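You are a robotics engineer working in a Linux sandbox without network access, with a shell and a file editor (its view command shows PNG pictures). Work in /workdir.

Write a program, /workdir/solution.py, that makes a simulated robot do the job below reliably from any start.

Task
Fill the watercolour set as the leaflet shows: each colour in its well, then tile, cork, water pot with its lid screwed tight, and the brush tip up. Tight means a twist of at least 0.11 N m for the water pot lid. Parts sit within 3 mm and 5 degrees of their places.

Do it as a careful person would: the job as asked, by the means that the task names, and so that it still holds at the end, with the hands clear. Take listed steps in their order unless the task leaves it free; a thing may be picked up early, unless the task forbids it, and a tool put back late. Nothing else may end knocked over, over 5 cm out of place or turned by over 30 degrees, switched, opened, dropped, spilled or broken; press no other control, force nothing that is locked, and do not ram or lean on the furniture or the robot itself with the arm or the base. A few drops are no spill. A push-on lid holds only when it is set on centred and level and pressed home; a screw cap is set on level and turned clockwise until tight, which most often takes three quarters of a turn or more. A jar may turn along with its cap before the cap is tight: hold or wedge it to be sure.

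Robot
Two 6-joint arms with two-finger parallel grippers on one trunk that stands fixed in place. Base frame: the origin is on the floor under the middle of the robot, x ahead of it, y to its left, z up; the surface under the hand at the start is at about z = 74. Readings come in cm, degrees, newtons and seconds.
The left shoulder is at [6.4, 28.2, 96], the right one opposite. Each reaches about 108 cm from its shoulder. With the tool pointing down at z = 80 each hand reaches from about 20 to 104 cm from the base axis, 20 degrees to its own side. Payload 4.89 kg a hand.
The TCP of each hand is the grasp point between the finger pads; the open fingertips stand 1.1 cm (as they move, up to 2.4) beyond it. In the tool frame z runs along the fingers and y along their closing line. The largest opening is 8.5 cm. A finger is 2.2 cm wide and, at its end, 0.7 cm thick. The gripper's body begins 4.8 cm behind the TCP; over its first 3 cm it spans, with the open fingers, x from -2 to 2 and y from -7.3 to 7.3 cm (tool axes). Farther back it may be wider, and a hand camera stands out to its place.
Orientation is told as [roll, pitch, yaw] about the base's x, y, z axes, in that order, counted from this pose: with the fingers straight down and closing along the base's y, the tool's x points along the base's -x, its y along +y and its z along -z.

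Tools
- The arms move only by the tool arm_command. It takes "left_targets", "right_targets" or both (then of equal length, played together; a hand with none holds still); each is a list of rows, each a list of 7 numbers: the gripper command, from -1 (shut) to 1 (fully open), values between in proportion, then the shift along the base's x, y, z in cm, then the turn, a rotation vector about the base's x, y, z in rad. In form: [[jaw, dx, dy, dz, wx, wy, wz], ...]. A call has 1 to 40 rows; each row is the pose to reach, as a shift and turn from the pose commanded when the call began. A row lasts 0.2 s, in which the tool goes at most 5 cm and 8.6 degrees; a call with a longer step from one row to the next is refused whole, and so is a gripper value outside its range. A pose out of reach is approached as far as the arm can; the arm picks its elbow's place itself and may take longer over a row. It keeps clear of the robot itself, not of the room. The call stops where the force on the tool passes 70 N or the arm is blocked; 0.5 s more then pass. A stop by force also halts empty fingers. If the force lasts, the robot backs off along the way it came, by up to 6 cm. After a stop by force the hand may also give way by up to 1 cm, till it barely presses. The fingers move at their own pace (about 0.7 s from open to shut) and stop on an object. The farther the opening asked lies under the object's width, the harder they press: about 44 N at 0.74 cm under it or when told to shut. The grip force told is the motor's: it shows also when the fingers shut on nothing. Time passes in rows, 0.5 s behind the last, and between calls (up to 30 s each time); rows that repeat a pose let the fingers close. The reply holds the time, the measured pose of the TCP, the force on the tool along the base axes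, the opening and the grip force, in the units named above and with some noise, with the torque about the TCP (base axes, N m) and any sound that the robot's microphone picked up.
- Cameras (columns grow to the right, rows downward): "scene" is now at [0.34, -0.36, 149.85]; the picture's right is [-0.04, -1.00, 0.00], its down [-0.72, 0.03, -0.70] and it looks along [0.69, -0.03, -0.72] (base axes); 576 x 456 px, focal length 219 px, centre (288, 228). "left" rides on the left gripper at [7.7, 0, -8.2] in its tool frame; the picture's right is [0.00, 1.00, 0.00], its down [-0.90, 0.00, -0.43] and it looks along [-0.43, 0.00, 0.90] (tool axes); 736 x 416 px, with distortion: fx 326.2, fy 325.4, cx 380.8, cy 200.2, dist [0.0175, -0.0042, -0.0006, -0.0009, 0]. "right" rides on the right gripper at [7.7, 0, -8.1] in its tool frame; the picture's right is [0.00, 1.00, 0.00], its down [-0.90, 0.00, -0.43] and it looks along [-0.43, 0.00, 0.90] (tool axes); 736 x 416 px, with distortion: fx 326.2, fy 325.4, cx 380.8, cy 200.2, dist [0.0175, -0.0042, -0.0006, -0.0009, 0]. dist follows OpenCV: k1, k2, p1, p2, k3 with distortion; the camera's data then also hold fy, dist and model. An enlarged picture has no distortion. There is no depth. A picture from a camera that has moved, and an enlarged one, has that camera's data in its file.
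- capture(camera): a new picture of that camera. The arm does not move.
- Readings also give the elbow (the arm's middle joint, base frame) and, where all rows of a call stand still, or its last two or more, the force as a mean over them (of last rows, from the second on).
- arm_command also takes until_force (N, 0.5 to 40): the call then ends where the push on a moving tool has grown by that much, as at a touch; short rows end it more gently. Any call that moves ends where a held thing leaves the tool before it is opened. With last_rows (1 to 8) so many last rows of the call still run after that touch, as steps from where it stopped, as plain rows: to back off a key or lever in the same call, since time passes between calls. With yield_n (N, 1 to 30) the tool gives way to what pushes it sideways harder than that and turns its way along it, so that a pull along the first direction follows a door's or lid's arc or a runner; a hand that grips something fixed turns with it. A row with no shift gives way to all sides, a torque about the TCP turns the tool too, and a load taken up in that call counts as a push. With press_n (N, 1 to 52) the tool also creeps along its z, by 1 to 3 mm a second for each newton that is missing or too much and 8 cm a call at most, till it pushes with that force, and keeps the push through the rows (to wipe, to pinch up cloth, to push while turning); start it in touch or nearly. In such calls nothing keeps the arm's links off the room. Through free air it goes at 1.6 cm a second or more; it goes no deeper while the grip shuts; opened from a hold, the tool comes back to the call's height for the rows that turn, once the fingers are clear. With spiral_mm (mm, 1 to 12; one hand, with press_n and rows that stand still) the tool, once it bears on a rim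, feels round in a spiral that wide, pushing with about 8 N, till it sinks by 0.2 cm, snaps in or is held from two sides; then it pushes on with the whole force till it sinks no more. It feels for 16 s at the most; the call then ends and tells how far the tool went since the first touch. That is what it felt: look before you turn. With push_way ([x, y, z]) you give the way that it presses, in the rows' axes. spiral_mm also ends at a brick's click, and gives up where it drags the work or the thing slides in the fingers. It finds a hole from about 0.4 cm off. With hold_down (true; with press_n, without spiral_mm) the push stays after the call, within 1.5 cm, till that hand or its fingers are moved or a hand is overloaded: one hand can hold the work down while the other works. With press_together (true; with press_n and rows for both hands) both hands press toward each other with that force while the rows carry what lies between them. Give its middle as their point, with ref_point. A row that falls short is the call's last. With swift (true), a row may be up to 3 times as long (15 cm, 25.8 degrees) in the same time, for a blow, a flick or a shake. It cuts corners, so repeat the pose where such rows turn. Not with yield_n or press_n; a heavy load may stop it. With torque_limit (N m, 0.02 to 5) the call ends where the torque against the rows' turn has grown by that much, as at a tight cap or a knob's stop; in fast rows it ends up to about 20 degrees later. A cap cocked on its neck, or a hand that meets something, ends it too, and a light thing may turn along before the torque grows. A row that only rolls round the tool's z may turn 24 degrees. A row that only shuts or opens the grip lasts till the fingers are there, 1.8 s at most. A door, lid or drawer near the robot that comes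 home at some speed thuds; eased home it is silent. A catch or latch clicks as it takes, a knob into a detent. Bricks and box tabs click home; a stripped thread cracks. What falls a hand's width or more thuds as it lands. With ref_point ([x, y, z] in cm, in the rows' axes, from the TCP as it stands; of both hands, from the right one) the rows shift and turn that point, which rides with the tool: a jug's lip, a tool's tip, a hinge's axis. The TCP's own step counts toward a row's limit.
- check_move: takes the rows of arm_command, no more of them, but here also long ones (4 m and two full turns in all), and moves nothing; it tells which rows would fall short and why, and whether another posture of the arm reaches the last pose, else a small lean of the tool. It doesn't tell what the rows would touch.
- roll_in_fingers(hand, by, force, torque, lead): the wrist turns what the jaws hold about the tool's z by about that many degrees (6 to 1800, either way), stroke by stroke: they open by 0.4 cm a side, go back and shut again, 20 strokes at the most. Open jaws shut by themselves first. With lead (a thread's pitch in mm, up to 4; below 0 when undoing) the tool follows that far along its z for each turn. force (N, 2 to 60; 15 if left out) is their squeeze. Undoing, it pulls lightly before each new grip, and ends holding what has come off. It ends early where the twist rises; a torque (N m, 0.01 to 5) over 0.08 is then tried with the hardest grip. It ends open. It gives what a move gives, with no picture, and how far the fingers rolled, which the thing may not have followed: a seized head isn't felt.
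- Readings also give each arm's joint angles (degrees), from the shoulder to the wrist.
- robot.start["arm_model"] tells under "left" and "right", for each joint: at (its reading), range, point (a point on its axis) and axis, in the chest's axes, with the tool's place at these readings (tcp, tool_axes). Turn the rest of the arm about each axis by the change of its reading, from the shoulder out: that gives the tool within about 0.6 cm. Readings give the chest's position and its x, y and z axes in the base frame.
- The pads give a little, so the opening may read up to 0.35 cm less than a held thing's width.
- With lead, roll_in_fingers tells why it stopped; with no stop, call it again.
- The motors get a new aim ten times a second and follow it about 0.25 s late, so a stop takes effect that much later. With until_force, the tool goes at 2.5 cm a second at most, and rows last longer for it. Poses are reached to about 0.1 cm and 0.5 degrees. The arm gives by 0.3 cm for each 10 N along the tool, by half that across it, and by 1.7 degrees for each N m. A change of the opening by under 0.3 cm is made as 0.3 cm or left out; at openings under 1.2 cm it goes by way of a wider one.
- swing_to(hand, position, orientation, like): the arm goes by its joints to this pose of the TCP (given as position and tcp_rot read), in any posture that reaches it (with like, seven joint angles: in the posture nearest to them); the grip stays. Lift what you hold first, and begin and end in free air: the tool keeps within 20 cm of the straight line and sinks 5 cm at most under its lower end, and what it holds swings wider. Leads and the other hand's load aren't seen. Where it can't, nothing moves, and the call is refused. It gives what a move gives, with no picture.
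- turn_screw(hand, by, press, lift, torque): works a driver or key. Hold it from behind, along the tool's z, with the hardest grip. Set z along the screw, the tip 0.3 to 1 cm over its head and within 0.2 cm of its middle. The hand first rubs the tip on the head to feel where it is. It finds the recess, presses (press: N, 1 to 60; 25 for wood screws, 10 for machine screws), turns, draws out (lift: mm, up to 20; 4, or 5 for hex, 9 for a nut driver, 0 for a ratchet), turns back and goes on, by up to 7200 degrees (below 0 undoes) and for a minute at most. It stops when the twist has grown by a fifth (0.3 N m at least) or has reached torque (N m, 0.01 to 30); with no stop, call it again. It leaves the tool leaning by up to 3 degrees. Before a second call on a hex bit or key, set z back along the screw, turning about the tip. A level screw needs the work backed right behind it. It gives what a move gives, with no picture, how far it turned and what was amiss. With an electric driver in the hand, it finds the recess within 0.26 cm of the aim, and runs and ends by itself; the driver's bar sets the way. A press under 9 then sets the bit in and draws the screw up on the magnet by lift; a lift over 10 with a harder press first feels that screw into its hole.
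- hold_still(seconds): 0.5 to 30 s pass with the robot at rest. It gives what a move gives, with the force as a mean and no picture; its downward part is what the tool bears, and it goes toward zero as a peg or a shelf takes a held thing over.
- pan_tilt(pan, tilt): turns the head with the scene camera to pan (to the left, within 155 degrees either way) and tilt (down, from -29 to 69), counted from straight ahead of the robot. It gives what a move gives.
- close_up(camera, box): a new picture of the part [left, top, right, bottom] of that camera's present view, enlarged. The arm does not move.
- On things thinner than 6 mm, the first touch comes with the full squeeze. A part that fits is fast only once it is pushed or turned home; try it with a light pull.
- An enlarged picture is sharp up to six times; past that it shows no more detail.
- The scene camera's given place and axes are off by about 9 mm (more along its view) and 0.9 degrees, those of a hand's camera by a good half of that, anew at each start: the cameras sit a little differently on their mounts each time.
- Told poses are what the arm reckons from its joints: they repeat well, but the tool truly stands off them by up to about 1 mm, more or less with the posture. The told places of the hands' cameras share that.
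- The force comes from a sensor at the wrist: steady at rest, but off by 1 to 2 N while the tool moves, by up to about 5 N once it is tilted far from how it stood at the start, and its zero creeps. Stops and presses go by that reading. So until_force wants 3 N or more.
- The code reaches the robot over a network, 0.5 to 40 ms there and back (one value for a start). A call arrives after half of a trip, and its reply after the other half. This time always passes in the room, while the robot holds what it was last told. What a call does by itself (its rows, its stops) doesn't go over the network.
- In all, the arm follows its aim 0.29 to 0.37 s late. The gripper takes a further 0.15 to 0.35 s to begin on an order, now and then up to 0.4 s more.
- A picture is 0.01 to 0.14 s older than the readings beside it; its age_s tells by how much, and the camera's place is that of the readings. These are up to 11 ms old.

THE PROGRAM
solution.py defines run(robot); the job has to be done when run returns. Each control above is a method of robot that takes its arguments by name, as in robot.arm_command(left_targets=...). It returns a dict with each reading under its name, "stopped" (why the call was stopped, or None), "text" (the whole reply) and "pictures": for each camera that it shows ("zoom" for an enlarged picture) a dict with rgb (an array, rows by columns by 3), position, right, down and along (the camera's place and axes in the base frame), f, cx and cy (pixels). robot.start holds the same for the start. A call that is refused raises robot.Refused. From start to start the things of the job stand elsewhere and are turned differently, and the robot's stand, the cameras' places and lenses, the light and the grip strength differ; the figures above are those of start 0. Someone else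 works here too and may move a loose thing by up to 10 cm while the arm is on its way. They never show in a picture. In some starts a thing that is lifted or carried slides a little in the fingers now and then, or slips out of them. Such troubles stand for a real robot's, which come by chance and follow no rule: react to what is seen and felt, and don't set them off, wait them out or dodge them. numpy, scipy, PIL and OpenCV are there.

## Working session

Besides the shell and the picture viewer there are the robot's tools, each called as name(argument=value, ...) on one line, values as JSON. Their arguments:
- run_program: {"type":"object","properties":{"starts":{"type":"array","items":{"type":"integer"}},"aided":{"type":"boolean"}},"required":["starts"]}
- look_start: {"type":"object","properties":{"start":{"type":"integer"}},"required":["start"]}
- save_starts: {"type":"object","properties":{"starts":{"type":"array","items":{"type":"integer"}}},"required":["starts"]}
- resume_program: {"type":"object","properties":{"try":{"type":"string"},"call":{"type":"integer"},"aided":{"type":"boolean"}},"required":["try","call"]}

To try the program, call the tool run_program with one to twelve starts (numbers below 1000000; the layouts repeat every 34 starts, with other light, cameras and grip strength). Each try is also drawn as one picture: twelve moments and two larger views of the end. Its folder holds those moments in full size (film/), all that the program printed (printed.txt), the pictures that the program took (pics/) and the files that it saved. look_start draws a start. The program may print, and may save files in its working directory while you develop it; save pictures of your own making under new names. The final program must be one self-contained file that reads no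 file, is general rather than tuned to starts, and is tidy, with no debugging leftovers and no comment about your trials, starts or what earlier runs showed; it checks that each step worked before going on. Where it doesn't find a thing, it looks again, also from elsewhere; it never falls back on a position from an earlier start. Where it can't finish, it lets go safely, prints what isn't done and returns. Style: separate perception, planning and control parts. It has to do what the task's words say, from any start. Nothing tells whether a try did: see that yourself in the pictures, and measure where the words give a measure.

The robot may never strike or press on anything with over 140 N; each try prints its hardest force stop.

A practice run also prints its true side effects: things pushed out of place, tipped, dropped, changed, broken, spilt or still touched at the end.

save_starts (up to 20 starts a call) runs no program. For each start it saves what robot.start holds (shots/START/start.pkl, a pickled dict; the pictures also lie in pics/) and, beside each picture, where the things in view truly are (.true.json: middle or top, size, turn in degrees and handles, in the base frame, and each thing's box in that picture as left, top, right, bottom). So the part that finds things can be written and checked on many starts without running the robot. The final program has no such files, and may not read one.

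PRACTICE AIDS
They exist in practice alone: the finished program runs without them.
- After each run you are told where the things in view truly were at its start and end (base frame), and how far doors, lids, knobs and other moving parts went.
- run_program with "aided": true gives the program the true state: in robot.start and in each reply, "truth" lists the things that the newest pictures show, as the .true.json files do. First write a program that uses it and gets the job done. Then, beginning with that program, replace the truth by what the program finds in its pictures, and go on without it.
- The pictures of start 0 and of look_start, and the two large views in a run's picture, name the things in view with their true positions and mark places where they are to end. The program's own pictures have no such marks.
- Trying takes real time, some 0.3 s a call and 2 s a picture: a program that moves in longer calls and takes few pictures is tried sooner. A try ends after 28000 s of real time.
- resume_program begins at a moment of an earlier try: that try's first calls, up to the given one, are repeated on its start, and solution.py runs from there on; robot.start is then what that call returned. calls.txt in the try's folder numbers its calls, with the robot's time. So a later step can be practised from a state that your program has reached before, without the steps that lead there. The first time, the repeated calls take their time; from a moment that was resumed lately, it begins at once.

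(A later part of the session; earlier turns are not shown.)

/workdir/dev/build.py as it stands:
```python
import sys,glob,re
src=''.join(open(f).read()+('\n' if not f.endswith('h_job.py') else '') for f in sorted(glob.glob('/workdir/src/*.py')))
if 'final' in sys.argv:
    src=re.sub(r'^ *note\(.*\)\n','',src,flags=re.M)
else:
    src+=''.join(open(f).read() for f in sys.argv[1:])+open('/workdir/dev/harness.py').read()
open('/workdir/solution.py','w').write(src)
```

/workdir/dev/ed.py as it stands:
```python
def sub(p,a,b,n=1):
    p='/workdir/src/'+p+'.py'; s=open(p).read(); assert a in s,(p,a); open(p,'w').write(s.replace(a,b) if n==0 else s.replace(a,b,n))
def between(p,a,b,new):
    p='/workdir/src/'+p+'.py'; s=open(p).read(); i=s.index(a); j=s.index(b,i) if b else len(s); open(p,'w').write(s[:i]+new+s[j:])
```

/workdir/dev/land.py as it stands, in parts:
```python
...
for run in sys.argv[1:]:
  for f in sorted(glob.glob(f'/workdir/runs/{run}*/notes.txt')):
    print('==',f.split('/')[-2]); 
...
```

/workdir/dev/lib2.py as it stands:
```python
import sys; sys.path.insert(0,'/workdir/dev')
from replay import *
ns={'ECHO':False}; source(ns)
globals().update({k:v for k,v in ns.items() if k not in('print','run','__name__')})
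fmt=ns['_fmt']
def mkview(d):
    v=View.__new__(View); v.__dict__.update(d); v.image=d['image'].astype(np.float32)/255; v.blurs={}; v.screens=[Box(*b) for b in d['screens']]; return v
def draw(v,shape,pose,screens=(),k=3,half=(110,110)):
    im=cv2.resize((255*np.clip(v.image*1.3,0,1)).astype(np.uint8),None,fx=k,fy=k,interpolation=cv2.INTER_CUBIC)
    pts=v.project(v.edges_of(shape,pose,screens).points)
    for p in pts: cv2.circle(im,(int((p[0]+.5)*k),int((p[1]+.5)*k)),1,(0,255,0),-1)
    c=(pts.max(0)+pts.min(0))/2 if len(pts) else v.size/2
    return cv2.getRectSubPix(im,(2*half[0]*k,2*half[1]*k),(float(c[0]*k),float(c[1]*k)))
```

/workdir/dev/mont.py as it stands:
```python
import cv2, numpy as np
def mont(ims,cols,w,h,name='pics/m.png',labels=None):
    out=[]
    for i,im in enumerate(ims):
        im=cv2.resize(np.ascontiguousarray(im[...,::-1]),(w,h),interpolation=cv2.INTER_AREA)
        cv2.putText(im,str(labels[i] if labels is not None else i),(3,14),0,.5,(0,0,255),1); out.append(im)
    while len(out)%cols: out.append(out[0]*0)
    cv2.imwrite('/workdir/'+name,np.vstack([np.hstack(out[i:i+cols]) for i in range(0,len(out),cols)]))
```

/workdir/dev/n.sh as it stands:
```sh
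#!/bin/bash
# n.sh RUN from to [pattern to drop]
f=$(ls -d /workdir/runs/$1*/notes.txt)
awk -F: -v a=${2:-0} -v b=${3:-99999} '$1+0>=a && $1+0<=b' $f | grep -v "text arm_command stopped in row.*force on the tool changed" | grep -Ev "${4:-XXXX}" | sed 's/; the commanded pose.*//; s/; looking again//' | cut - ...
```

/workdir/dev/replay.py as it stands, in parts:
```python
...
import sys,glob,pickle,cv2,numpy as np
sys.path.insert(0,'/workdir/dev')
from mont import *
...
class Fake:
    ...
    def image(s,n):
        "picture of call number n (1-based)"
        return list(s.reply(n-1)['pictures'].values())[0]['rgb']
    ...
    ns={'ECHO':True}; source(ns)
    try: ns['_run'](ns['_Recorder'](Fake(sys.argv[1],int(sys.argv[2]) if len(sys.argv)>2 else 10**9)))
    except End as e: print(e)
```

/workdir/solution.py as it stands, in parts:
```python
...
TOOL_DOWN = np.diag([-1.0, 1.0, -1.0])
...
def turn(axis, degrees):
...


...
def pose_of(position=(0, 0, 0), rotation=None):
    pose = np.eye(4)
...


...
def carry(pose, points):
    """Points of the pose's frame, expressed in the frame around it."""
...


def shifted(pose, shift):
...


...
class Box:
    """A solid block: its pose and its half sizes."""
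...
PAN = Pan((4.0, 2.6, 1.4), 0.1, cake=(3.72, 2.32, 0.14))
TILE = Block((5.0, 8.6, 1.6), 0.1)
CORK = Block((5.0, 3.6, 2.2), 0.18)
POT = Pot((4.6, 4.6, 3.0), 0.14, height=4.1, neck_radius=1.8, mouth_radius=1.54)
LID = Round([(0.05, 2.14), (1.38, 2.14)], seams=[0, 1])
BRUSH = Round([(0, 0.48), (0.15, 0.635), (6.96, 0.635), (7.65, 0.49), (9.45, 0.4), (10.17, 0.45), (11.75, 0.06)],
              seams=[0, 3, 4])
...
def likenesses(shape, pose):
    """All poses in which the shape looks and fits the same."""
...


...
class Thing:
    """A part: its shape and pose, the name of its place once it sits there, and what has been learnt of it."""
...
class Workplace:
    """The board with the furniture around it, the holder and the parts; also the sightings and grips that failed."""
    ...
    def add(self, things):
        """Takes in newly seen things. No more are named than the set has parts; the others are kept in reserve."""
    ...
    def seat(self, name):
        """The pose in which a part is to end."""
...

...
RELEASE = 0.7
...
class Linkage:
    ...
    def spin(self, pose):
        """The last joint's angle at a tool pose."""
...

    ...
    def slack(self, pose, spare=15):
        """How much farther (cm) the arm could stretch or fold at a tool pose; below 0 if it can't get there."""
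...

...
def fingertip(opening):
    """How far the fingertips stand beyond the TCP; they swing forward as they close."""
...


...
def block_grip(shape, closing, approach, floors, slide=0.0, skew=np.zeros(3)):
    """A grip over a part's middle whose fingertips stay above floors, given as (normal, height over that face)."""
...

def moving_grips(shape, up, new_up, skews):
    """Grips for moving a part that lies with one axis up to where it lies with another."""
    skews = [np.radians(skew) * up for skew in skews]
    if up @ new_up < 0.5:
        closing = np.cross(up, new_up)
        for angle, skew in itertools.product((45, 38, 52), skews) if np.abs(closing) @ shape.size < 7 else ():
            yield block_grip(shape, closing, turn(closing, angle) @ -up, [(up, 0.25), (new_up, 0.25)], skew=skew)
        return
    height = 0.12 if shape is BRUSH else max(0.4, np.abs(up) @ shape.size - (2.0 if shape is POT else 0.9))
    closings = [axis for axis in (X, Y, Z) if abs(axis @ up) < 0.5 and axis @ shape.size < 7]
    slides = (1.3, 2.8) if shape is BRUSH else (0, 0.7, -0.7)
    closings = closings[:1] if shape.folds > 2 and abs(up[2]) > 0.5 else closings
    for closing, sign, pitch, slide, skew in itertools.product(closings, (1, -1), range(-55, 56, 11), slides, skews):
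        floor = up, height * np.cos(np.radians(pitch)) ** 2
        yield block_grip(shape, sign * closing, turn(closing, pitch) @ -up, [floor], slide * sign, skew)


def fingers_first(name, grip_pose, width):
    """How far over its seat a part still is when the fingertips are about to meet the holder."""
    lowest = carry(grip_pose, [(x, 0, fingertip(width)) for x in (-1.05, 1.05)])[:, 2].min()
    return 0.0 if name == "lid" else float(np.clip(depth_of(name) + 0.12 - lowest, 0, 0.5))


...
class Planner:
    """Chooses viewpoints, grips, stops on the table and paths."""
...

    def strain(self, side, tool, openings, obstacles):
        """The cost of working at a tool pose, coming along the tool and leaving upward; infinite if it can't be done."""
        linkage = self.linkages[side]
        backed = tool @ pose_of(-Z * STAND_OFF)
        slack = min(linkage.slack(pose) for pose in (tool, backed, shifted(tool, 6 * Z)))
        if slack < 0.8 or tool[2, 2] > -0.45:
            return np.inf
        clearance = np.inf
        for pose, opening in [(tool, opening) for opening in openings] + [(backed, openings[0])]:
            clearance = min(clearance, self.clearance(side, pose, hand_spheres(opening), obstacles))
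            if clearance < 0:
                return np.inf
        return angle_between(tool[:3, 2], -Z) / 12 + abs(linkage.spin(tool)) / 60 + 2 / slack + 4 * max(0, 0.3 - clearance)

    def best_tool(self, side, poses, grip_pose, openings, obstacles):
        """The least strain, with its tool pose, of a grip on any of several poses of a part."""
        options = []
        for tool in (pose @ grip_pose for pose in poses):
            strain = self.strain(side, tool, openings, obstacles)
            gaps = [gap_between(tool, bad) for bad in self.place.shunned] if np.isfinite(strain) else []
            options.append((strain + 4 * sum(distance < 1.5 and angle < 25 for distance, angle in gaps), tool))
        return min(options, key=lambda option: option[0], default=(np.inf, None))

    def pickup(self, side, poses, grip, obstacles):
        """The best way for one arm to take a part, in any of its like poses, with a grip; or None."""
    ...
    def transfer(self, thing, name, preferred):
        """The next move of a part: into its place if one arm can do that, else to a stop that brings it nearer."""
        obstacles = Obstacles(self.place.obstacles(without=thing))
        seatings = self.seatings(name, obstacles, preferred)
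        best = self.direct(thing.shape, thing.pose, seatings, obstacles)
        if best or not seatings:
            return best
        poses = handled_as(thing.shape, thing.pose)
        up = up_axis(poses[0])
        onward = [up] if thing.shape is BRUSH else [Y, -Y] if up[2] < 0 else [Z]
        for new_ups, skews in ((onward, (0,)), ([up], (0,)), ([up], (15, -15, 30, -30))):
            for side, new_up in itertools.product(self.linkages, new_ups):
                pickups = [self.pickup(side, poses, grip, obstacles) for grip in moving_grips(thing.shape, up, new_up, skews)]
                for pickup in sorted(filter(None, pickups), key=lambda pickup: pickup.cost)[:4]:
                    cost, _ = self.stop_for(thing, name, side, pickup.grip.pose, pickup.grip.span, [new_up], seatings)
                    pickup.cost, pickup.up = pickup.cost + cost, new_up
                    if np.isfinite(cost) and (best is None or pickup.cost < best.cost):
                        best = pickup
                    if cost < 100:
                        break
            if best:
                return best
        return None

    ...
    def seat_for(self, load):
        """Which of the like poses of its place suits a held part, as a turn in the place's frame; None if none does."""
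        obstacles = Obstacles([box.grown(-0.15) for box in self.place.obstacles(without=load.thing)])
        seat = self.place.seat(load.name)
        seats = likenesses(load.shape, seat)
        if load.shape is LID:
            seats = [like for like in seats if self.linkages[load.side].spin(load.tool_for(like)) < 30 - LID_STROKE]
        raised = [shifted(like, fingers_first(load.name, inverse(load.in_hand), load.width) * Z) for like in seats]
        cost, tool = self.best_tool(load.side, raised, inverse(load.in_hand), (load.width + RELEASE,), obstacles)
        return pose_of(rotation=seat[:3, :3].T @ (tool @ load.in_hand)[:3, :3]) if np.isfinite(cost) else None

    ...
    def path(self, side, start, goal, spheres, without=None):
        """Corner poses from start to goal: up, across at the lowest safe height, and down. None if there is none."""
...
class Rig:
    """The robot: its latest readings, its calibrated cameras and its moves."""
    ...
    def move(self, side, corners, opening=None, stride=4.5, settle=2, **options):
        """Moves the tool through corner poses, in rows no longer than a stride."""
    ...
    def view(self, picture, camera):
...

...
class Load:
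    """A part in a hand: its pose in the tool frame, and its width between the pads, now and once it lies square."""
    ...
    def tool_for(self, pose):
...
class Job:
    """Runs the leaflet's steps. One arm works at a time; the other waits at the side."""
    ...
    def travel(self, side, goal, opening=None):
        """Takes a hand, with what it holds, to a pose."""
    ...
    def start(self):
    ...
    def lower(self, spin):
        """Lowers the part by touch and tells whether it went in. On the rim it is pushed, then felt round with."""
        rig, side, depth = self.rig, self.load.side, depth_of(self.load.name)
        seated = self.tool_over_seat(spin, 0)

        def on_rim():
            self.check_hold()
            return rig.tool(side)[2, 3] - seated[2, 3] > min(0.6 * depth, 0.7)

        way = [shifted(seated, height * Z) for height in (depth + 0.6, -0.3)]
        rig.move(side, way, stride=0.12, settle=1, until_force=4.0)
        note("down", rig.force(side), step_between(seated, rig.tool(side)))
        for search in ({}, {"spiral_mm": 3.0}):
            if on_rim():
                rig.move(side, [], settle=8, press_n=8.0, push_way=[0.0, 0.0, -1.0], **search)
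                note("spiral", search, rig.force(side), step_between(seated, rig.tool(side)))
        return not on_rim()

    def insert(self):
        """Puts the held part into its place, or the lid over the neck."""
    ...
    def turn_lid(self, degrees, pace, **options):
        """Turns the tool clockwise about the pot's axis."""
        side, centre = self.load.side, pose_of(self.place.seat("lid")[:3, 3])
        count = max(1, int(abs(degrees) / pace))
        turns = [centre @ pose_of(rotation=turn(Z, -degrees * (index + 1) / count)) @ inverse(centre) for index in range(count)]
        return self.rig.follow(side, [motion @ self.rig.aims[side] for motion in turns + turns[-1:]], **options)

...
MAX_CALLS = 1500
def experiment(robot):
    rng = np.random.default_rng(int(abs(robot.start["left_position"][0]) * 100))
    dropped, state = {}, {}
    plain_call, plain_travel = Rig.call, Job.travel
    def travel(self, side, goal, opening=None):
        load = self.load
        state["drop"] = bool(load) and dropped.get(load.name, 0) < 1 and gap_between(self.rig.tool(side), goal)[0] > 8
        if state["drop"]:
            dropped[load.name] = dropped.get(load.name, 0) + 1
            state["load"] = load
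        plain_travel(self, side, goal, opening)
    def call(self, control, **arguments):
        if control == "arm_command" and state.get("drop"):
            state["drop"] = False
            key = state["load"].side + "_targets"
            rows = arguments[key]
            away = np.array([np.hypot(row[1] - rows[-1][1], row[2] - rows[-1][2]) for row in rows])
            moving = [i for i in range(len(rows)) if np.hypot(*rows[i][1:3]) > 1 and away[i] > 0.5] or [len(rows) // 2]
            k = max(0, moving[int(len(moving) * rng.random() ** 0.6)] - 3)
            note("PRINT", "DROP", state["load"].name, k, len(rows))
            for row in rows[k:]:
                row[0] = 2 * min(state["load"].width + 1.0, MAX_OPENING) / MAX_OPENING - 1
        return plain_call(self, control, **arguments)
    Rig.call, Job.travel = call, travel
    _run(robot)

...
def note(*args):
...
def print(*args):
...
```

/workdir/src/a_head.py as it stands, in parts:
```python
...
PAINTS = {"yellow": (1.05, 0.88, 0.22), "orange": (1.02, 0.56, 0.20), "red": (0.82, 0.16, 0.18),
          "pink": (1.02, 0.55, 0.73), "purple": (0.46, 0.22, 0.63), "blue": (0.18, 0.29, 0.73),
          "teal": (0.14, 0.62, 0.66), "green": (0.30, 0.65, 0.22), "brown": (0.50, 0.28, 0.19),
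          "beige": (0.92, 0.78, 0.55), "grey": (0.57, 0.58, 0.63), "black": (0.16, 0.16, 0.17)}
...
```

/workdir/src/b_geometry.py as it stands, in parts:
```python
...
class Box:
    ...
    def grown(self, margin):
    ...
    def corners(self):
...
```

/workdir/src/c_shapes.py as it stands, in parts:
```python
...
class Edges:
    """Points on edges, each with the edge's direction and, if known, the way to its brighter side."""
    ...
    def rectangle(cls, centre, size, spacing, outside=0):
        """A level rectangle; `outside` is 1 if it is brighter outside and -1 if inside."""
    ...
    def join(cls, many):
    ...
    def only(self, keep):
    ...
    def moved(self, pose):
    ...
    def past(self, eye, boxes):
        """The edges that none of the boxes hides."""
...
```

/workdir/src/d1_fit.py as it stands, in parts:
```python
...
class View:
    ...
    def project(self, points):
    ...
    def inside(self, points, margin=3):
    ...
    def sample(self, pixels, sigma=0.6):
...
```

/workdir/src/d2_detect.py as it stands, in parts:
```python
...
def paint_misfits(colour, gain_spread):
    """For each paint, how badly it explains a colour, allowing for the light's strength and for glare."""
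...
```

```bash
cd /workdir && W=200 dev/n.sh 015_start0 57 84 | cut -c1-200;  W=200 dev/n.sh 015_start0 700 727 | cut -c1-200; W=200 dev/n.sh 015_start0 636 643 | cut -c1-200
```

```text
57: seen [[red pan(72.87,-34.89,75.66 h-37 t1) 0.81 0.70]]
57: dropped [[tile(99.15,37.09,77.10 h-103 t34) 0.61] [cork(83.70,-14.84,79.52 h131 t33) 0.56]] explained 0 0
61: inspect pan(72.87,-34.89,75.66 h-37 t1) [0.99 0.97] pan(72.93,-34.96,75.69 h-38 t0)
61: colours [[5 red] [14 brown]]
61: transfer red right 2.23 4.40 2.60 <72.9,-34.9,77.8 h142 z[0.0, -0.0, -1.0]> None [0.00 0.00 0.00]
63: last look [1.00 0.97 1.00] 1.00 [0.3 0.2 -0.0mm -0.1 -0.1 0.0d]
65: gripped 2.60 2.60 34.90 [0.2 0.2 -0.2mm 0.0 -0.3 0.2d]
68: in hand [0.85] [0.1 -0.3 0.1mm 0.0 -0.0 -0.5d]
68: holder [0.96] [0.6 -0.4 0.1mm 0.0 -0.1 -0.0d]
69: down [0.50 -0.10 0.50] [0.4 -0.2 2.8mm 0.0 0.1 0.0d]
72: holder [0.94] [0.2 0.1 0.1mm 0.0 -0.1 0.0d]
72: seated red 0.91 0.91 [0.6 0.2 0.1mm 0.0 0.0 -0.5d] [-0.0 0.2 1.0mm 0.3 0.7 -0.5d]
77: inspect pan(70.15,35.29,74.76 h-40 t2) [1.00 0.92] pan(70.14,35.33,74.73 h-40 t0)
77: colours [[6 orange] [16 brown]]
77: transfer orange left 7.05 4.40 2.60 <70.1,35.3,77.2 h140 z[0.01, -0.0, -1.0]> None [0.00 0.00 0.00]
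79: last look [0.99 0.92 0.95] 0.95 [0.0 -0.0 0.2mm 0.1 0.1 0.1d]
81: gripped 2.60 2.60 43.10 [-0.2 0.5 0.6mm 0.3 0.0 -0.2d]
82: PRINT orange: the grip doesn't suit the place
83: stop <73.1,13.0,74.9 h0 z[0.0, 0.0, 1.0]>
83: PRINT DROP orange 4 13
706: inspect brush(77.19,-35.01,75.62 h114 t90) [0.75 0.78] brush(77.05,-35.16,75.66 h46 t91)
706: colours [[8 beige] [8 black]]
706: transfer brush right 12.45 3.07 1.27 <77.6,-35.7,77.9 h135 z[0.4, -0.4, -0.82]> None [0.00 0.00 0.00]
708: last look [0.77 0.72 0.89] 0.90 [0.3 0.2 -0.4mm 0.2 0.2 0.1d]
710: gripped 1.28 1.27 33.60 [0.3 0.1 0.1mm 0.2 -0.0 -0.1d]
713: in hand [0.85] [-0.6 -0.1 -0.0mm -0.1 -0.1 -0.2d]
713: holder [0.83] [0.2 0.9 0.1mm 0.1 -0.1 -0.1d]
714: down [-0.80 2.00 1.00] [-0.2 -0.2 15.8mm -0.0 -0.1 -0.0d]
715: spiral {} [-1.70 -0.30 1.30] [-0.5 -0.2 8.4mm -0.3 -0.1 0.0d]
716:   text arm_command the right tool went since the first touch: [-0.27, -0.05, -0.14]
716: spiral {'spiral_mm': 3.0} [0.50 2.80 7.30] [-2.9 -0.8 -2.1mm 0.9 -0.5 -3.1d]
719: holder [0.81] [0.0 0.9 0.2mm 0.0 -0.2 -0.2d]
719: seated brush 0.86 0.94 [-0.8 0.0 -0.1mm 0.0 -0.2 -0.0d] [-1.3 1.2 -1.6mm 0.2 -0.2 -0.0d]
727: seen []
727: dropped [] explained 16 17
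727: PRINT The set is filled.
638: in hand [0.83] [-0.1 -0.2 0.0mm 0.0 -0.1 -0.0d]
638: holder [0.94] [-0.7 -0.3 0.2mm 0.1 -0.1 0.0d]
638: pot [0.95] [0.4 -0.2 0.0mm 0.0 0.0 0.1d]
639: down [0.30 0.20 0.80] [0.1 0.2 10.5mm -0.1 -0.1 -0.0d]
640: spiral {} [-0.70 -0.10 7.80] [0.5 0.3 10.3mm 0.0 -0.1 -0.0d]
641:   text arm_command the right tool went since the first touch: [-0.26, 0.1, -0.6] | stopped in row 8 (right hand): it sank and bears again, or is held from two sides
641: spiral {'spiral_mm': 3.0} [0.70 0.40 1.80] [-2.2 1.4 4.2mm -0.5 -0.7 -0.0d]
642: stroke <74.2,-13.5,82.4 h-159 z[-0.02, -0.0, -1.0]> [-3.40 0.00 2.80] 0.04
643: stroke <74.2,-13.8,82.3 h86 z[-0.01, 0.01, -1.0]> [-5.10 0.70 3.70] 0.03
```

```bash
cd /workdir && python3 - <<'EOF'
exec(open('/workdir/dev/ed.py').read())
between('f_plan','''    height = 0.12 if shape is BRUSH else max(0.4''','''def fingers_first''','''    height = 0.12 if shape is BRUSH else max(0.4, np.abs(up) @ shape.size - (2.0 if shape is POT else 0.9))
    closings = [axis for axis in (X, Y, Z) if abs(axis @ up) < 0.5 and axis @ shape.size < 7]
    slides = (1.3, 2.8) if shape is BRUSH else (0, 0.7, -0.7)
    closings = closings[:1] if shape.folds > 2 and abs(up[2]) > 0.5 else closings
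    for closing, sign, pitch, slide, skew in itertools.product(closings, (1, -1), range(-55, 56, 11), slides, skews):
        floor = up, height * np.cos(np.radians(pitch)) ** 2 + rise
        yield block_grip(shape, sign * closing, turn(closing, pitch) @ -up, [floor], slide * sign, skew)


''')
sub('f_plan','''def moving_grips(shape, up, new_up, skews):
    """Grips for moving a part that lies with one axis up to where it lies with another."""''','''def moving_grips(shape, up, new_up, skews=(0,), rise=0.0):
    """Grips for moving a part that lies with one axis up to where it lies with another; `rise` sets them higher."""''')
sub('f_plan','''        for new_ups, skews in ((onward, (0,)), ([up], (0,)), ([up], (15, -15, 30, -30))):
            for side, new_up in itertools.product(self.linkages, new_ups):
                pickups = [self.pickup(side, poses, grip, obstacles) for grip in moving_grips(thing.shape, up, new_up, skews)]
''','''        askew = (15, -15, 30, -30)
        for new_ups, *manner in ((onward,), ([up],), ([up], (0,), 0.4), ([up], askew), ([up], askew, 0.4)):
            for side, new_up in itertools.product(self.linkages, new_ups):
                grips = moving_grips(thing.shape, up, new_up, *manner)
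                pickups = [self.pickup(side, poses, grip, obstacles) for grip in grips]
''')
sub('h_job','rig.move(side, [], settle=8, press_n=8.0','rig.move(side, [], settle=15, press_n=8.0')
sub('h_job','''        """Turns the tool clockwise about the pot's axis."""
        side, centre = self.load.side, pose_of(self.place.seat("lid")[:3, 3])
''','''        """Turns the tool clockwise about the lid's middle."""
        side = self.load.side
        centre = pose_of((self.rig.aims[side] @ self.load.in_hand)[:3, 3])
''')
EOF
cat > dev/t19.py <<'EOF'
import sys; sys.path.insert(0,'/workdir/dev')
from replay import *
run,until=sys.argv[1],int(sys.argv[2])
old={'ECHO':False}; exec(compile(open(f'/workdir/runs/{run}/solution.py').read(),'old','exec'),old)
J=[]; oi=old['Job'].__init__
def init(s,r): oi(s,r); J.append(s)
old['Job'].__init__=init
F=Fake(f'/workdir/runs/{run}',until)
try: old.get('experiment',old['_run'])(old['_Recorder'](F))
except End as e: print(e)
j=J[0]; K=old['_KIND']
pickle.dump(dict(start={k:v for k,v in F.start.items()},board=j.place.board,holder=j.place.holder,clutter=[(b.pose,b.half) for b in j.place.clutter],
  things=[(K[id(t.shape)],t.pose,t.seated_as) for t in j.place.things],load=j.load and (j.load.side,j.load.name,j.load.in_hand,j.load.width,j.place.things.index(j.load.thing))),open(f'/workdir/dev/state_{run}_{until}.pkl','wb'))
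EOF
cat >> dev/lib2.py <<'EOF'
def state(run,until):
    "planner, load from dev/t19.py's dump"
    S=pickle.load(open(f'/workdir/dev/state_{run}_{until}.pkl','rb'))
    K=dict(pan=PAN,tile=TILE,cork=CORK,pot=POT,lid=LID,brush=BRUSH)
    class R: start=S['start']
    rig=Rig(R); p=Workplace(S['board'],S['holder']); p.clutter=[Box(*b) for b in S['clutter']]
    for k,pose,s in S['things']:
        t=Thing(K[k],pose,1); t.seated_as=s; p.things.append(t)
    l=S['load']; l=l and Load(l[0],p.things[l[4]],l[1],l[2],l[3],l[3])
    return Planner(rig.linkages,rig.cameras,p),l
EOF
python3 dev/t19.py 015_start0 82 | tail -1; python3 dev/t19.py 015_start7 421 | tail -1
cat > dev/t20.py <<'EOF'
import sys,time; sys.path.insert(0,'/workdir/dev')
from lib2 import *
P,l=state('015_start0',82)
for like in likenesses(PAN,P.place.seat('orange')):
    t=l.tool_for(like); L=P.linkages[l.side]; print([round(L.slack(p),2) for p in (t,t@pose_of(-Z*3.5),shifted(t,6.3*Z))],L.spin(t))
P,l=state('015_start7',421)
th=[t for t in P.place.things if t.pose[2,2]<-.9][0]; t0=time.time()
tr=P.transfer(th,'black','right'); print(time.time()-t0, tr and (tr.side,tr.cost,tr.up,fmt(tr.tool),tr.grip.width,tr.opening))
EOF
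python3 dev/t20.py
```

```text
end
end
[np.float64(1.58), np.float64(1.14), np.float64(0.71)] -19.340841920340395
[-10.0, -10.0, -10.0] 160.74206005603295
3.523113965988159 ('right', np.float64(103.0026423071179), array([-0., -0., -1.]), '<68.8,-5.0,79.8 h-152 z[0.06, -0.05, -1.0]>', np.float64(2.6), np.float64(4.4))
```

```bash
cd /workdir && python3 - <<'EOF'
exec(open('/workdir/dev/ed.py').read())
sub('f_plan','''    def strain(self, side, tool, openings, obstacles):''','''    def strain(self, side, tool, openings, obstacles, reserve=0.8):''')
sub('f_plan','''        if slack < 0.8 or''','''        if slack < reserve or''')
sub('f_plan','''    def best_tool(self, side, poses, grip_pose, openings, obstacles):''','''    def best_tool(self, side, poses, grip_pose, openings, obstacles, reserve=0.8):''')
sub('f_plan','''            strain = self.strain(side, tool, openings, obstacles)
''','''            strain = self.strain(side, tool, openings, obstacles, reserve)
''')
sub('f_plan','''(load.width + RELEASE,), obstacles)
        return pose_of''','''(load.width + RELEASE,), obstacles, 0.35)
        return pose_of''')
EOF
cat > dev/x5.py <<'EOF'

# test: the holder is pushed away without the job knowing
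def push_holder(job, side, start, way):
    rig = job.rig
    point = carry(job.place.holder, start)
    tool = pose_of(np.r_[point[:2], job.place.holder[2, 3] - 1.5 + fingertip(1.5)], TOOL_DOWN)
    job.travel(side, shifted(tool, 6 * Z), 1.5)
    rig.move(side, [tool], stride=1.0, until_force=8)
    rig.move(side, [shifted(tool, way)], stride=0.8)
    rig.move(side, [shifted(rig.aims[side], 10 * Z - 0.1 * np.array(way))], stride=1.0)
    note("PRINT", "PUSHED")
_plain_advance, _done = Job.advance, set()
def _advance(self, name):
    if name not in _done:
        _done.add(name)
        if name == "pink": push_holder(self, "right", (-11.5, -4, 0), (6.0, 0, 0))
        if name == "pot": push_holder(self, "right", (3, -16.5, 0), (0, 7.0, 0))
        if name == "brush": push_holder(self, "left", (0, 16.5, 0), (0, -5.5, 0))
    _plain_advance(self, name)
Job.advance = _advance
EOF
python3 dev/build.py dev/x5.py && python3 -c "import ast;ast.parse(open('solution.py').read())"
```

```text
(no output)
```

run_program(starts=[7])

```text
start 7: the program ran to its end; ended at 862 s after 441 calls; force stops 0; side effects: none; picture: runs/016_start7/film.png
truly, at the start (base frame, cm): pan holder middle [74.6, -12.0, 76.0], turned -90.0 degrees; yellow paint pan middle [51.1, -26.7, 74.8], turned -129.0 degrees; orange paint pan middle [89.8, 14.2, 75.7], turned -160.0 degrees; red paint pan middle [83.4, -37.8, 75.7], turned -25.0 degrees; pink paint pan middle [61.8, 12.1, 75.4], turned 155.0 degrees; purple paint pan middle [61.2, -44.4, 75.3], turned 25.0 degrees; blue paint pan middle [65.9, 25.9, 75.7], turned -59.0 degrees; teal paint pan middle [77.0, 9.9, 75.7], turned 159.0 degrees; green paint pan middle [69.6, -44.0, 75.7], turned 93.0 degrees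; brown paint pan middle [94.6, 20.5, 75.4], turned -52.0 degrees; beige paint pan middle [61.1, -53.1, 74.8], turned 9.0 degrees; grey paint pan middle [91.4, -31.5, 75.7], turned -20.0 degrees; black paint pan middle [61.4, 19.4, 75.2], turned -176.0 degrees; mixing tile middle [87.1, 26.0, 75.7], turned -101.0 degrees; cork dabbing block middle [88.9, 3.4, 76.0], turned 111.0 degrees; square water pot middle [94.4, -41.7, 76.8], turned 149.0 degrees
truly, at the end (base frame, cm): pan holder middle [78.4, -10.3, 76.0], turned -84.0 degrees; yellow paint pan middle [83.7, 1.3, 77.2], turned -84.0 degrees; orange paint pan middle [84.1, -3.0, 77.2], turned -84.0 degrees; red paint pan middle [84.6, -7.4, 77.2], turned -84.0 degrees; pink paint pan middle [85.0, -11.8, 77.2], turned 96.0 degrees; purple paint pan middle [85.5, -16.2, 77.2], turned 96.0 degrees; blue paint pan middle [85.9, -20.6, 77.2], turned -84.0 degrees; teal paint pan middle [78.1, 0.8, 77.2], turned 96.0 degrees; green paint pan middle [78.6, -3.6, 77.2], turned 96.0 degrees; brown paint pan middle [79.0, -8.0, 77.2], turned 96.0 degrees; beige paint pan middle [79.5, -12.4, 77.2], turned 96.0 degrees; grey paint pan middle [80.3, -21.1, 77.2], turned -84.0 degrees; black paint pan middle [79.9, -16.7, 77.2], turned 96.0 degrees; mixing tile middle [72.1, -2.7, 77.2], turned 96.0 degrees; cork dabbing block middle [72.9, -11.1, 77.5], turned 96.0 degrees; square water pot middle [73.5, -17.4, 78.4], turned -175.0 degrees
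orange: the hand didn't arrive (stopped in row 16 (left hand): the held thing left the tool; the commanded pose is now the measured one); looking again
pink: the holder isn't where it was; looking again
pot: the holder isn't where it was; looking again
brush: no grip on the part is free; looking again
The set is filled.
real 568 cpu 64
```

```bash
cd /workdir && W=1500 dev/n.sh 016_start7 0 9999 | grep -E "seen" | grep -oE "^[0-9]+|\[(grey|black) pan[^]]*\]" | tr '\n' ' '; echo; W=200 dev/n.sh 016_start7 0 9999 | grep -B1 -A1 -E "colours.*(grey|black)" | grep -v "8 beige\] \[8" | cut -c1-150 | head -40
```

```text
35 [black pan(61.49,19.43,75.29 h-86 t27) 0.97 6.33] [grey pan(91.59,-31.53,75.56 h-110 t5) 0.89 0.30] 72 153 [black pan(91.59,-31.53,75.65 h-109 t176) 0.98 8.00] 339 416 441 
187: inspect pan(88.23,12.02,75.62 h-90 t0) [0.88 0.86] pan(87.92,11.99,75.66 h-90 t1)
187: colours [[1 brown] [17 black]]
187: transfer brown left 4.36 4.40 2.60 <88.0,12.0,77.8 h90 z[-0.02, -0.0, -1.0]> None [0.00 0.00 0.00]
--
203: inspect pan(69.52,-43.93,75.80 h-179 t3) [1.00 1.00] pan(69.73,-44.01,75.64 h-177 t0)
203: colours [[2 green] [29 black]]
203: transfer green right 1.64 4.40 2.60 <69.7,-44.0,77.8 h-177 z[0.01, -0.0, -1.0]> None [0.00 0.00 0.00]
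--
233: inspect pan(91.59,-31.53,75.65 h-109 t176) [1.00 1.00] pan(91.52,-31.50,75.65 h-110 t1)
233: colours [[2 grey] [6 black]]
233: transfer black right 2.43 4.40 2.60 <91.5,-31.5,77.8 h-110 z[0.01, -0.0, -1.0]> None [0.00 0.00 0.00]
--
248: inspect pan(61.49,19.43,75.29 h-86 t27) [0.90 1.00] pan(61.48,19.34,75.20 h93 t26)
248: colours [[3 black] [11 brown]]
248: transfer grey right 6.14 4.40 2.60 <60.4,19.3,77.5 h-87 z[0.43, 0.01, -0.9]> None [0.00 0.00 0.00]
--
281: inspect tile(87.16,26.02,75.79 h-11 t1) [0.96 0.75] tile(87.10,26.08,75.80 h-11 t1)
281: transfer tile left 3.80 6.80 5.00 <87.1,26.1,77.6 h-101 z[0.01, -0.0, -1.0]> None [0.00 0.00 0.00]
--
297: inspect cork(90.18,3.71,76.14 h-165 t1) [0.77 0.90] cork(90.22,3.77,76.14 h-164 t2)
297: transfer cork left 5.05 5.40 3.60 <89.9,3.7,78.4 h-164 z[0.15, 0.01, -0.99]> None [0.00 0.00 0.00]
--
317: inspect pot(94.32,-41.74,76.25 h-31 t18) [0.88 0.86] pot(94.36,-41.72,76.35 h-119 t16)
317: transfer pot right 6.03 6.40 4.60 <94.4,-41.4,78.4 h151 z[-0.03, -0.14, -0.99]> None [0.00 0.00 0.00]
--
343: inspect pot(56.16,-19.91,75.63 h-0 t0) [0.95 0.92] pot(56.21,-19.90,75.60 h180 t0)
343: transfer pot right 0.47 6.40 4.60 <56.2,-19.9,77.4 h180 z[0.0, -0.0, -1.0]> None [0.00 0.00 0.00]
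--
360: inspect lid(76.57,-54.43,74.70 h-40 t0) [0.95 0.76] lid(76.64,-54.44,74.72 h49 t2)
360: transfer lid right 1.64 6.08 4.28 <76.7,-54.4,76.6 h109 z[-0.03, 0.0, -1.0]> None [0.00 0.00 0.00]
--
407: inspect brush(90.78,-12.89,75.82 h2 t91) [0.88 0.77] brush(90.04,-12.78,76.45 h0 t90)
407: PRINT brush: no grip on the part is free
--
420: inspect brush(90.04,-12.78,76.45 h0 t90) [0.93 0.89] brush(89.99,-12.80,76.53 h-0 t91)
420: transfer brush right 21.15 1.97 1.27 <90.5,-12.2,78.5 h-101 z[-0.21, 0.64, -0.74]> None [0.00 0.00 0.00]
```

```bash
cd /workdir
cat > dev/t21.py <<'EOF'
import sys; sys.path.insert(0,'/workdir/dev')
from replay import *
run=sys.argv[1]
old={'ECHO':False}; exec(compile(open(f'/workdir/runs/{run}/solution.py').read(),'old','exec'),old)
out=[]; T=old['Thing']; J=old['Job']; on=T.note_paint
def rec(t,view,kind):
    if t.shape is old['PAN'] and t.pose[2,2]>.75:
        c=old['paint_of'](view,t.pose)
        if c is not None: out.append((t,kind,c,old['angle_between'](t.pose[:3,2],old['Z']),len(old['_LOG']['calls'])))
def note_paint(t,view,close): rec(t,view,'close' if close else 'far' if view.camera=='scene' else 'sweep'); on(t,view,close)
T.note_paint=note_paint
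fp=old['fit_pose']; og=J.grasp; cur={}
def fit_pose(shape,guess,views,reach=.5,prior=old['leeway'](2,30),screens=()):
    f=fp(shape,guess,views,reach,prior,screens)
    if cur.get('t') and len(views)==1 and f.support>.6:
        t=cur.pop('t'); p=t.pose; t.pose=f.pose; rec(t,views[0],cur['k']); t.pose=p
    return f
old['fit_pose']=fit_pose
def grasp(s,t,*a):
    cur.update(t=t,k='last')
    try: og(s,t,*a)
    finally: cur.clear()
J.grasp=grasp
try: old.get('experiment',old['_run'])(old['_Recorder'](Fake(f'/workdir/runs/{run}')))
except End as e: print(e)
sw={'grey':'black','black':'grey'} if run=='016_start7' else {}
pickle.dump([(run,sw.get(t.seated_as,t.seated_as),k,c,a,n) for t,k,c,a,n in out if t.seated_as],open(f'/workdir/dev/paint_{run}.pkl','wb'))
EOF
(for r in 011_start54 013_start35 013_start76 015_start0 016_start7; do python3 dev/t21.py $r | tail -1; done) > /tmp/a.txt 2>&1 &
(for r in 010_start34 011_start59 013_start46 015_start7; do python3 dev/t21.py $r | tail -1; done) > /tmp/b.txt 2>&1; wait; cat /tmp/a.txt /tmp/b.txt; ls dev/paint_*
```

```text
The set is filled.
The set is filled.
The set is filled.
The set is filled.
The set is filled.
Traceback (most recent call last):
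  File "/workdir/dev/t21.py", line 24, in <module>
    try: old.get('experiment',old['_run'])(old['_Recorder'](Fake(f'/workdir/runs/{run}')))
         ~~~~~~~~~~~~~~~~~~~~~~~~~~~~~~~~~^^^^^^^^^^^^^^^^^^^^^^^^^^^^^^^^^^^^^^^^^^^^^^^^
  File "old", line 2116, in run
  File "old", line 2099, in fill
  File "old", line 1658, in start
  File "old", line 1716, in take_stock
  File "old", line 1725, in add_sightings
  File "/workdir/dev/t21.py", line 10, in note_paint
    def note_paint(t,view,close): rec(t,view,'close' if close else 'far' if view.camera=='scene' else 'sweep'); on(t,view,close)
                                                                            ^^^^^^^^^^^
AttributeError: 'numpy.ndarray' object has no attribute 'camera'
The set is filled.
The set is filled.
Not done: black, grey, beige, tile, cork, pot, lid, brush
dev/paint_011_start54.pkl
dev/paint_011_start59.pkl
dev/paint_013_start35.pkl
dev/paint_013_start46.pkl
dev/paint_013_start76.pkl
dev/paint_015_start0.pkl
dev/paint_015_start7.pkl
dev/paint_016_start7.pkl
```

```bash
cd /workdir && cat > dev/t22.py <<'EOF'
import sys; sys.path.insert(0,'/workdir/dev')
from lib2 import *
D=[r for f in sorted(glob.glob('/workdir/dev/paint_*.pkl')) for r in pickle.load(open(f,'rb'))]
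N=list(PAINTS)
for name in N:
    rows=[r for r in D if r[1]==name and r[2] in('close','last')]
    C=np.array([r[3] for r in rows]); M=np.array([paint_misfits(c,.12) for c in C]); own=M[:,N.index(name)].copy(); M[:,N.index(name)]=99
    mar=M.min(1)-own
    print('%-7s'%name,len(C),'model',PAINTS[name],'med',np.median(C,0).round(2),'sd',C.std(0).round(2),'own %.1f/%.1f'%(np.median(own),own.max()),'margin',np.sort(mar)[:4].round(0),N[M.min(0).argmin()])
for name in('black','grey'):
    for k in('far','close','last'):
        print(name,k,' '.join('%.2f'%r[3].mean() for r in D if r[1]==name and r[2]==k))
EOF
python3 dev/t22.py
```

```text
yellow  24 model (1.05, 0.88, 0.22) med [0.94 0.78 0.19] sd [0.07 0.09 0.15] own 2.4/15.9 margin [-9. -6. -6.  4.] beige
orange  32 model (1.02, 0.56, 0.2) med [0.89 0.49 0.22] sd [0.12 0.1  0.09] own 2.7/24.1 margin [-20. -16. -16.  -6.] brown
red     24 model (0.82, 0.16, 0.18) med [0.71 0.19 0.22] sd [0.08 0.07 0.07] own 3.1/11.3 margin [-4. -4. -1.  0.] brown
pink    27 model (1.02, 0.55, 0.73) med [0.92 0.52 0.71] sd [0.12 0.11 0.12] own 3.1/22.7 margin [-14. -14.  -5.   5.] brown
purple  24 model (0.46, 0.22, 0.63) med [0.39 0.27 0.59] sd [0.1  0.1  0.09] own 3.0/6.6 margin [4. 5. 6. 6.] grey
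blue    24 model (0.18, 0.29, 0.73) med [0.23 0.37 0.77] sd [0.13 0.12 0.16] own 2.6/19.6 margin [-7.  3.  4.  6.] black
teal    24 model (0.14, 0.62, 0.66) med [0.17 0.57 0.62] sd [0.08 0.09 0.09] own 2.1/27.4 margin [-18.   4.  12.  13.] black
green   24 model (0.3, 0.65, 0.22) med [0.28 0.55 0.24] sd [0.12 0.13 0.13] own 3.8/18.2 margin [-9.  5.  5.  6.] black
brown   32 model (0.5, 0.28, 0.19) med [0.48 0.31 0.23] sd [0.07 0.05 0.05] own 1.4/8.5 margin [-2.  5.  6.  6.] black
beige   21 model (0.92, 0.78, 0.55) med [0.81 0.7  0.53] sd [0.09 0.08 0.08] own 1.9/21.1 margin [-17.   1.   2.   6.] brown
grey    23 model (0.57, 0.58, 0.63) med [0.52 0.54 0.6 ] sd [0.08 0.09 0.1 ] own 0.6/16.0 margin [-13.  -9.  -7.  -6.] black
black   21 model (0.16, 0.16, 0.17) med [0.27 0.26 0.28] sd [0.11 0.11 0.11] own 1.5/5.1 margin [-2. -1. -1.  7.] grey
black far 0.27 0.46 0.22 0.24 0.25 0.21 0.55
black close 0.48 0.26 0.38 0.31 0.46 0.19 0.18 0.36 0.48 0.17 0.27 0.17 0.25 0.35
black last 0.20 0.33 0.14 0.31 0.12 0.17 0.37
grey far 0.65 0.67 0.71 0.67 0.63
grey close 0.56 0.53 0.61 0.55 0.58 0.62 0.54 0.62 0.62 0.56 0.66 0.49 0.59 0.51 0.57 0.44
grey last 0.34 0.39 0.52 0.36 0.38 0.47 0.58
```

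```bash
cd /workdir && python3 - <<'EOF'
s=open('dev/t21.py').read()
s=s.replace("if c is not None: out.append((t,kind,c,","""if c is not None:
            px=view.project(t.shape.body.moved(t.pose).grown(1.2).corners()); lo=np.maximum(px.min(0),0).astype(int); hi=px.max(0).astype(int)+1
            d=dict(view.__dict__); d['image']=(view.image[lo[1]:hi[1],lo[0]:hi[0]]*255+.5).astype(np.uint8); d['blurs']={}; d['screens']=[(b.pose,b.half) for b in view.screens]; d['centre']=view.centre-lo; d['size']=np.array(d['image'].shape[1::-1])
            out.append((t,kind,(d,t.pose.copy()),""")
s=s.replace("dev/paint_","dev/paintv_")
open('dev/t21.py','w').write(s)
EOF
(for r in 011_start54 013_start35 013_start76 015_start0; do python3 dev/t21.py $r | tail -1; done) > /tmp/a.txt 2>&1 &
(for r in 016_start7 011_start59 013_start46 015_start7; do python3 dev/t21.py $r | tail -1; done) > /tmp/b.txt 2>&1; wait; rm dev/paint_*; ls -la dev/paintv_*
cat > dev/t23.py <<'EOF'
import sys; sys.path.insert(0,'/workdir/dev')
from lib2 import *
D=[r for f in sorted(glob.glob('/workdir/dev/paintv_*.pkl')) for r in pickle.load(open(f,'rb'))]
ims=[]
for name in ('black','grey'):
  for r in D:
    if r[1]==name and r[2] in('close','last'):
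        im=cv2.resize(r[3][0]['image'],(150,130)); cv2.putText(im,r[2][0]+r[0][-2:],(2,12),0,.4,(0,255,0),1); ims.append(im)
ims+=[0*ims[0]]*(-len(ims)%10)
cv2.imwrite('/workdir/pics/m.png',np.vstack([np.hstack(ims[i:i+10]) for i in range(0,len(ims),10)])[...,::-1])
EOF
python3 dev/t23.py
```

```text
-rw-r--r-- 1 agent agent 10094536 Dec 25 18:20 dev/paintv_011_start54.pkl
-rw-r--r-- 1 agent agent 11724333 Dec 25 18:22 dev/paintv_011_start59.pkl
-rw-r--r-- 1 agent agent  9145575 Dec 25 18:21 dev/paintv_013_start35.pkl
-rw-r--r-- 1 agent agent 10417545 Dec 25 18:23 dev/paintv_013_start46.pkl
-rw-r--r-- 1 agent agent  9681963 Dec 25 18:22 dev/paintv_013_start76.pkl
-rw-r--r-- 1 agent agent  9307376 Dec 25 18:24 dev/paintv_015_start0.pkl
-rw-r--r-- 1 agent agent  7509424 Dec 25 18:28 dev/paintv_015_start7.pkl
-rw-r--r-- 1 agent agent 10228731 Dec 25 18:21 dev/paintv_016_start7.pkl
```

View /workdir/pics/m.png

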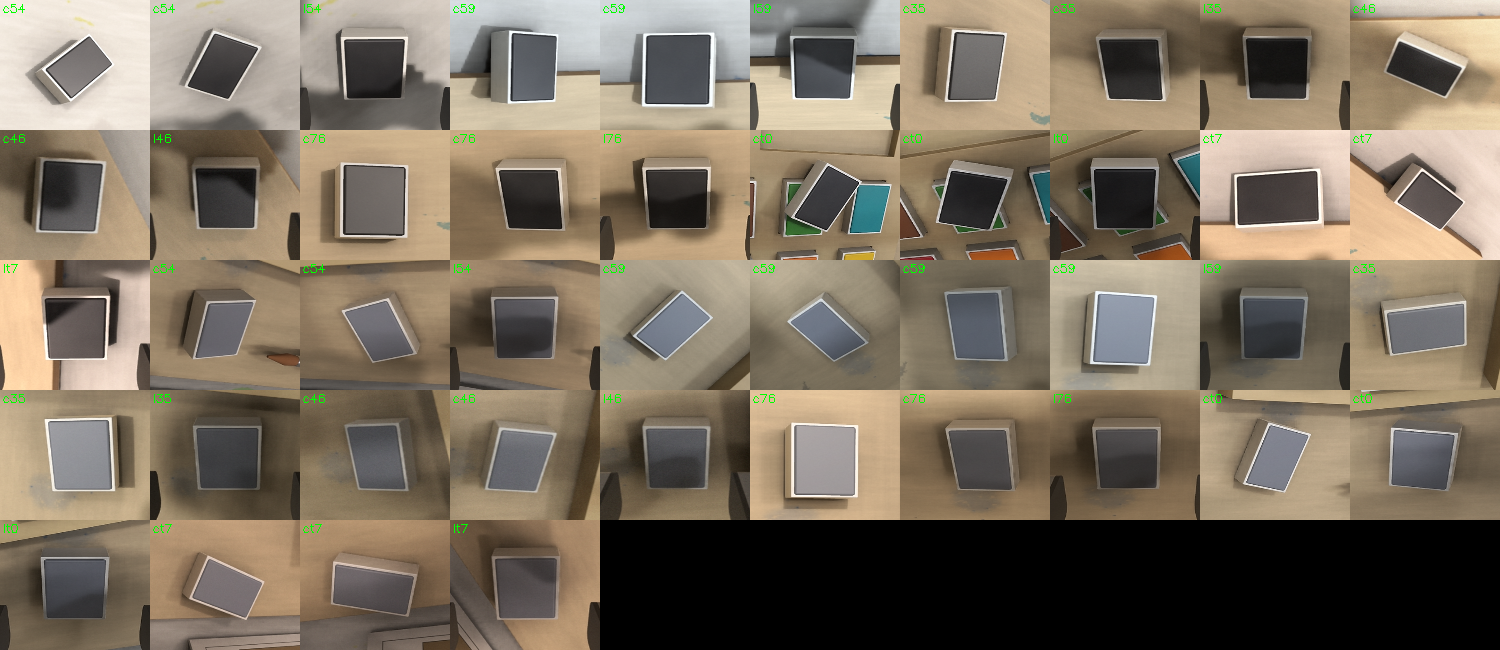

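```bash
cd /workdir && cat > dev/t24.py <<'EOF'
import sys; sys.path.insert(0,'/workdir/dev')
from lib2 import *
D=[r for f in sorted(glob.glob('/workdir/dev/paintv_*.pkl')) for r in pickle.load(open(f,'rb'))]
N=list(PAINTS)
RIM=Edges.rectangle(Z*1.4,(3.86,2.46),0.2,outside=1)
RIM=RIM.only(np.abs((RIM.points*RIM.tangents).sum(1))<np.abs(RIM.tangents)@np.array([3.86,2.46,0])/2-0.35)
def paint2(view,pose):
    rim=RIM.moved(pose); rim=rim.only(view.inside(rim.points)).past(view.eye,view.screens+[PAN.cake.moved(pose)])
    if len(rim.points)<10: return None
    across=rim.points[:,None]+np.linspace(-0.07,0.07,5)[:,None]*rim.bright[:,None]
    w=view.sample(view.project(across)); w=w[np.arange(len(w)),w.sum(2).argmax(1)]
    c=view.sample(view.project(rim.points-0.33*rim.bright+0.14*pose[:3,2]),1.0)
    r=c/np.maximum(w,.05)
    o=np.argsort(r.sum(1)); 
    return np.median(r[o[len(o)//6:len(o)//2+1]],axis=0)
R=[(r[0],r[1],r[2],paint2(mkview(r[3][0]),r[3][1]),r[5]) for r in D]; R=[r for r in R if r[3] is not None]
pickle.dump(R,open('/workdir/dev/ratios.pkl','wb'))
for name in N:
  for kinds in (('close','last'),('far',)):
    C=np.array([r[3] for r in R if r[1]==name and r[2] in kinds])
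    print('%-7s'%name,kinds[0][0],len(C),PAINTS[name],'med',np.median(C,0).round(2),'min',C.min(0).round(2),'max',C.max(0).round(2))
for name in('black','grey'):
    for k in('far','close','last'):
        print(name,k,' '.join('%.2f'%r[3].mean() for r in R if r[1]==name and r[2]==k))
EOF
python3 dev/t24.py
```

```text
yellow  c 24 (1.05, 0.88, 0.22) med [0.96 0.8  0.2 ] min [0.9  0.73 0.12] max [1.   1.   0.62]
yellow  f 7 (1.05, 0.88, 0.22) med [1.03 0.91 0.29] min [0.98 0.86 0.2 ] max [1.05 0.93 0.4 ]
orange  c 32 (1.02, 0.56, 0.2) med [0.93 0.51 0.23] min [0.81 0.42 0.18] max [1.   0.67 0.45]
orange  f 8 (1.02, 0.56, 0.2) med [1.   0.6  0.28] min [0.95 0.55 0.22] max [1.04 0.69 0.38]
red     c 24 (0.82, 0.16, 0.18) med [0.72 0.2  0.23] min [0.65 0.17 0.19] max [0.82 0.41 0.43]
red     f 8 (0.82, 0.16, 0.18) med [0.79 0.23 0.26] min [0.77 0.21 0.24] max [0.81 0.35 0.37]
pink    c 27 (1.02, 0.55, 0.73) med [0.94 0.52 0.72] min [0.81 0.4  0.58] max [1.01 0.66 0.8 ]
pink    f 8 (1.02, 0.55, 0.73) med [1.02 0.61 0.79] min [0.95 0.54 0.75] max [1.06 0.73 0.89]
purple  c 24 (0.46, 0.22, 0.63) med [0.41 0.28 0.62] min [0.37 0.24 0.57] max [0.62 0.5  0.8 ]
purple  f 8 (0.46, 0.22, 0.63) med [0.49 0.32 0.72] min [0.46 0.28 0.67] max [0.54 0.34 0.75]
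blue    c 24 (0.18, 0.29, 0.73) med [0.22 0.35 0.76] min [0.2  0.29 0.65] max [0.53 0.58 0.88]
blue    f 8 (0.18, 0.29, 0.73) med [0.26 0.4  0.81] min [0.22 0.36 0.75] max [0.29 0.44 0.89]
teal    c 24 (0.14, 0.62, 0.66) med [0.2  0.59 0.63] min [0.15 0.49 0.57] max [0.44 0.68 0.71]
teal    f 8 (0.14, 0.62, 0.66) med [0.21 0.65 0.69] min [0.19 0.6  0.65] max [0.28 0.71 0.74]
green   c 24 (0.3, 0.65, 0.22) med [0.29 0.59 0.24] min [0.25 0.53 0.2 ] max [0.53 0.77 0.49]
green   f 8 (0.3, 0.65, 0.22) med [0.33 0.69 0.28] min [0.32 0.65 0.24] max [0.42 0.76 0.38]
brown   c 32 (0.5, 0.28, 0.19) med [0.48 0.31 0.23] min [0.45 0.28 0.19] max [0.62 0.41 0.37]
brown   f 8 (0.5, 0.28, 0.19) med [0.57 0.36 0.26] min [0.54 0.34 0.24] max [0.59 0.39 0.3 ]
beige   c 21 (0.92, 0.78, 0.55) med [0.86 0.75 0.57] min [0.68 0.59 0.45] max [0.92 0.81 0.66]
beige   f 7 (0.92, 0.78, 0.55) med [0.94 0.85 0.69] min [0.91 0.82 0.64] max [0.98 0.87 0.75]
grey    c 23 (0.57, 0.58, 0.63) med [0.53 0.55 0.61] min [0.48 0.5  0.56] max [0.65 0.64 0.67]
grey    f 5 (0.57, 0.58, 0.63) med [0.61 0.62 0.68] min [0.58 0.61 0.68] max [0.67 0.69 0.76]
black   c 21 (0.16, 0.16, 0.17) med [0.27 0.25 0.26] min [0.17 0.18 0.19] max [0.49 0.47 0.48]
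black   f 7 (0.16, 0.16, 0.17) med [0.24 0.24 0.24] min [0.2 0.2 0.2] max [0.57 0.54 0.54]
black far 0.27 0.46 0.22 0.22 0.24 0.20 0.55
black close 0.47 0.25 0.38 0.31 0.45 0.22 0.22 0.37 0.48 0.20 0.27 0.19 0.25 0.34
black last 0.22 0.31 0.19 0.19 0.21 0.18 0.35
grey far 0.64 0.63 0.71 0.65 0.62
grey close 0.57 0.56 0.62 0.57 0.56 0.63 0.56 0.62 0.58 0.61 0.65 0.52 0.59 0.55 0.58 0.54
grey last 0.52 0.53 0.53 0.55 0.52 0.55 0.58
```

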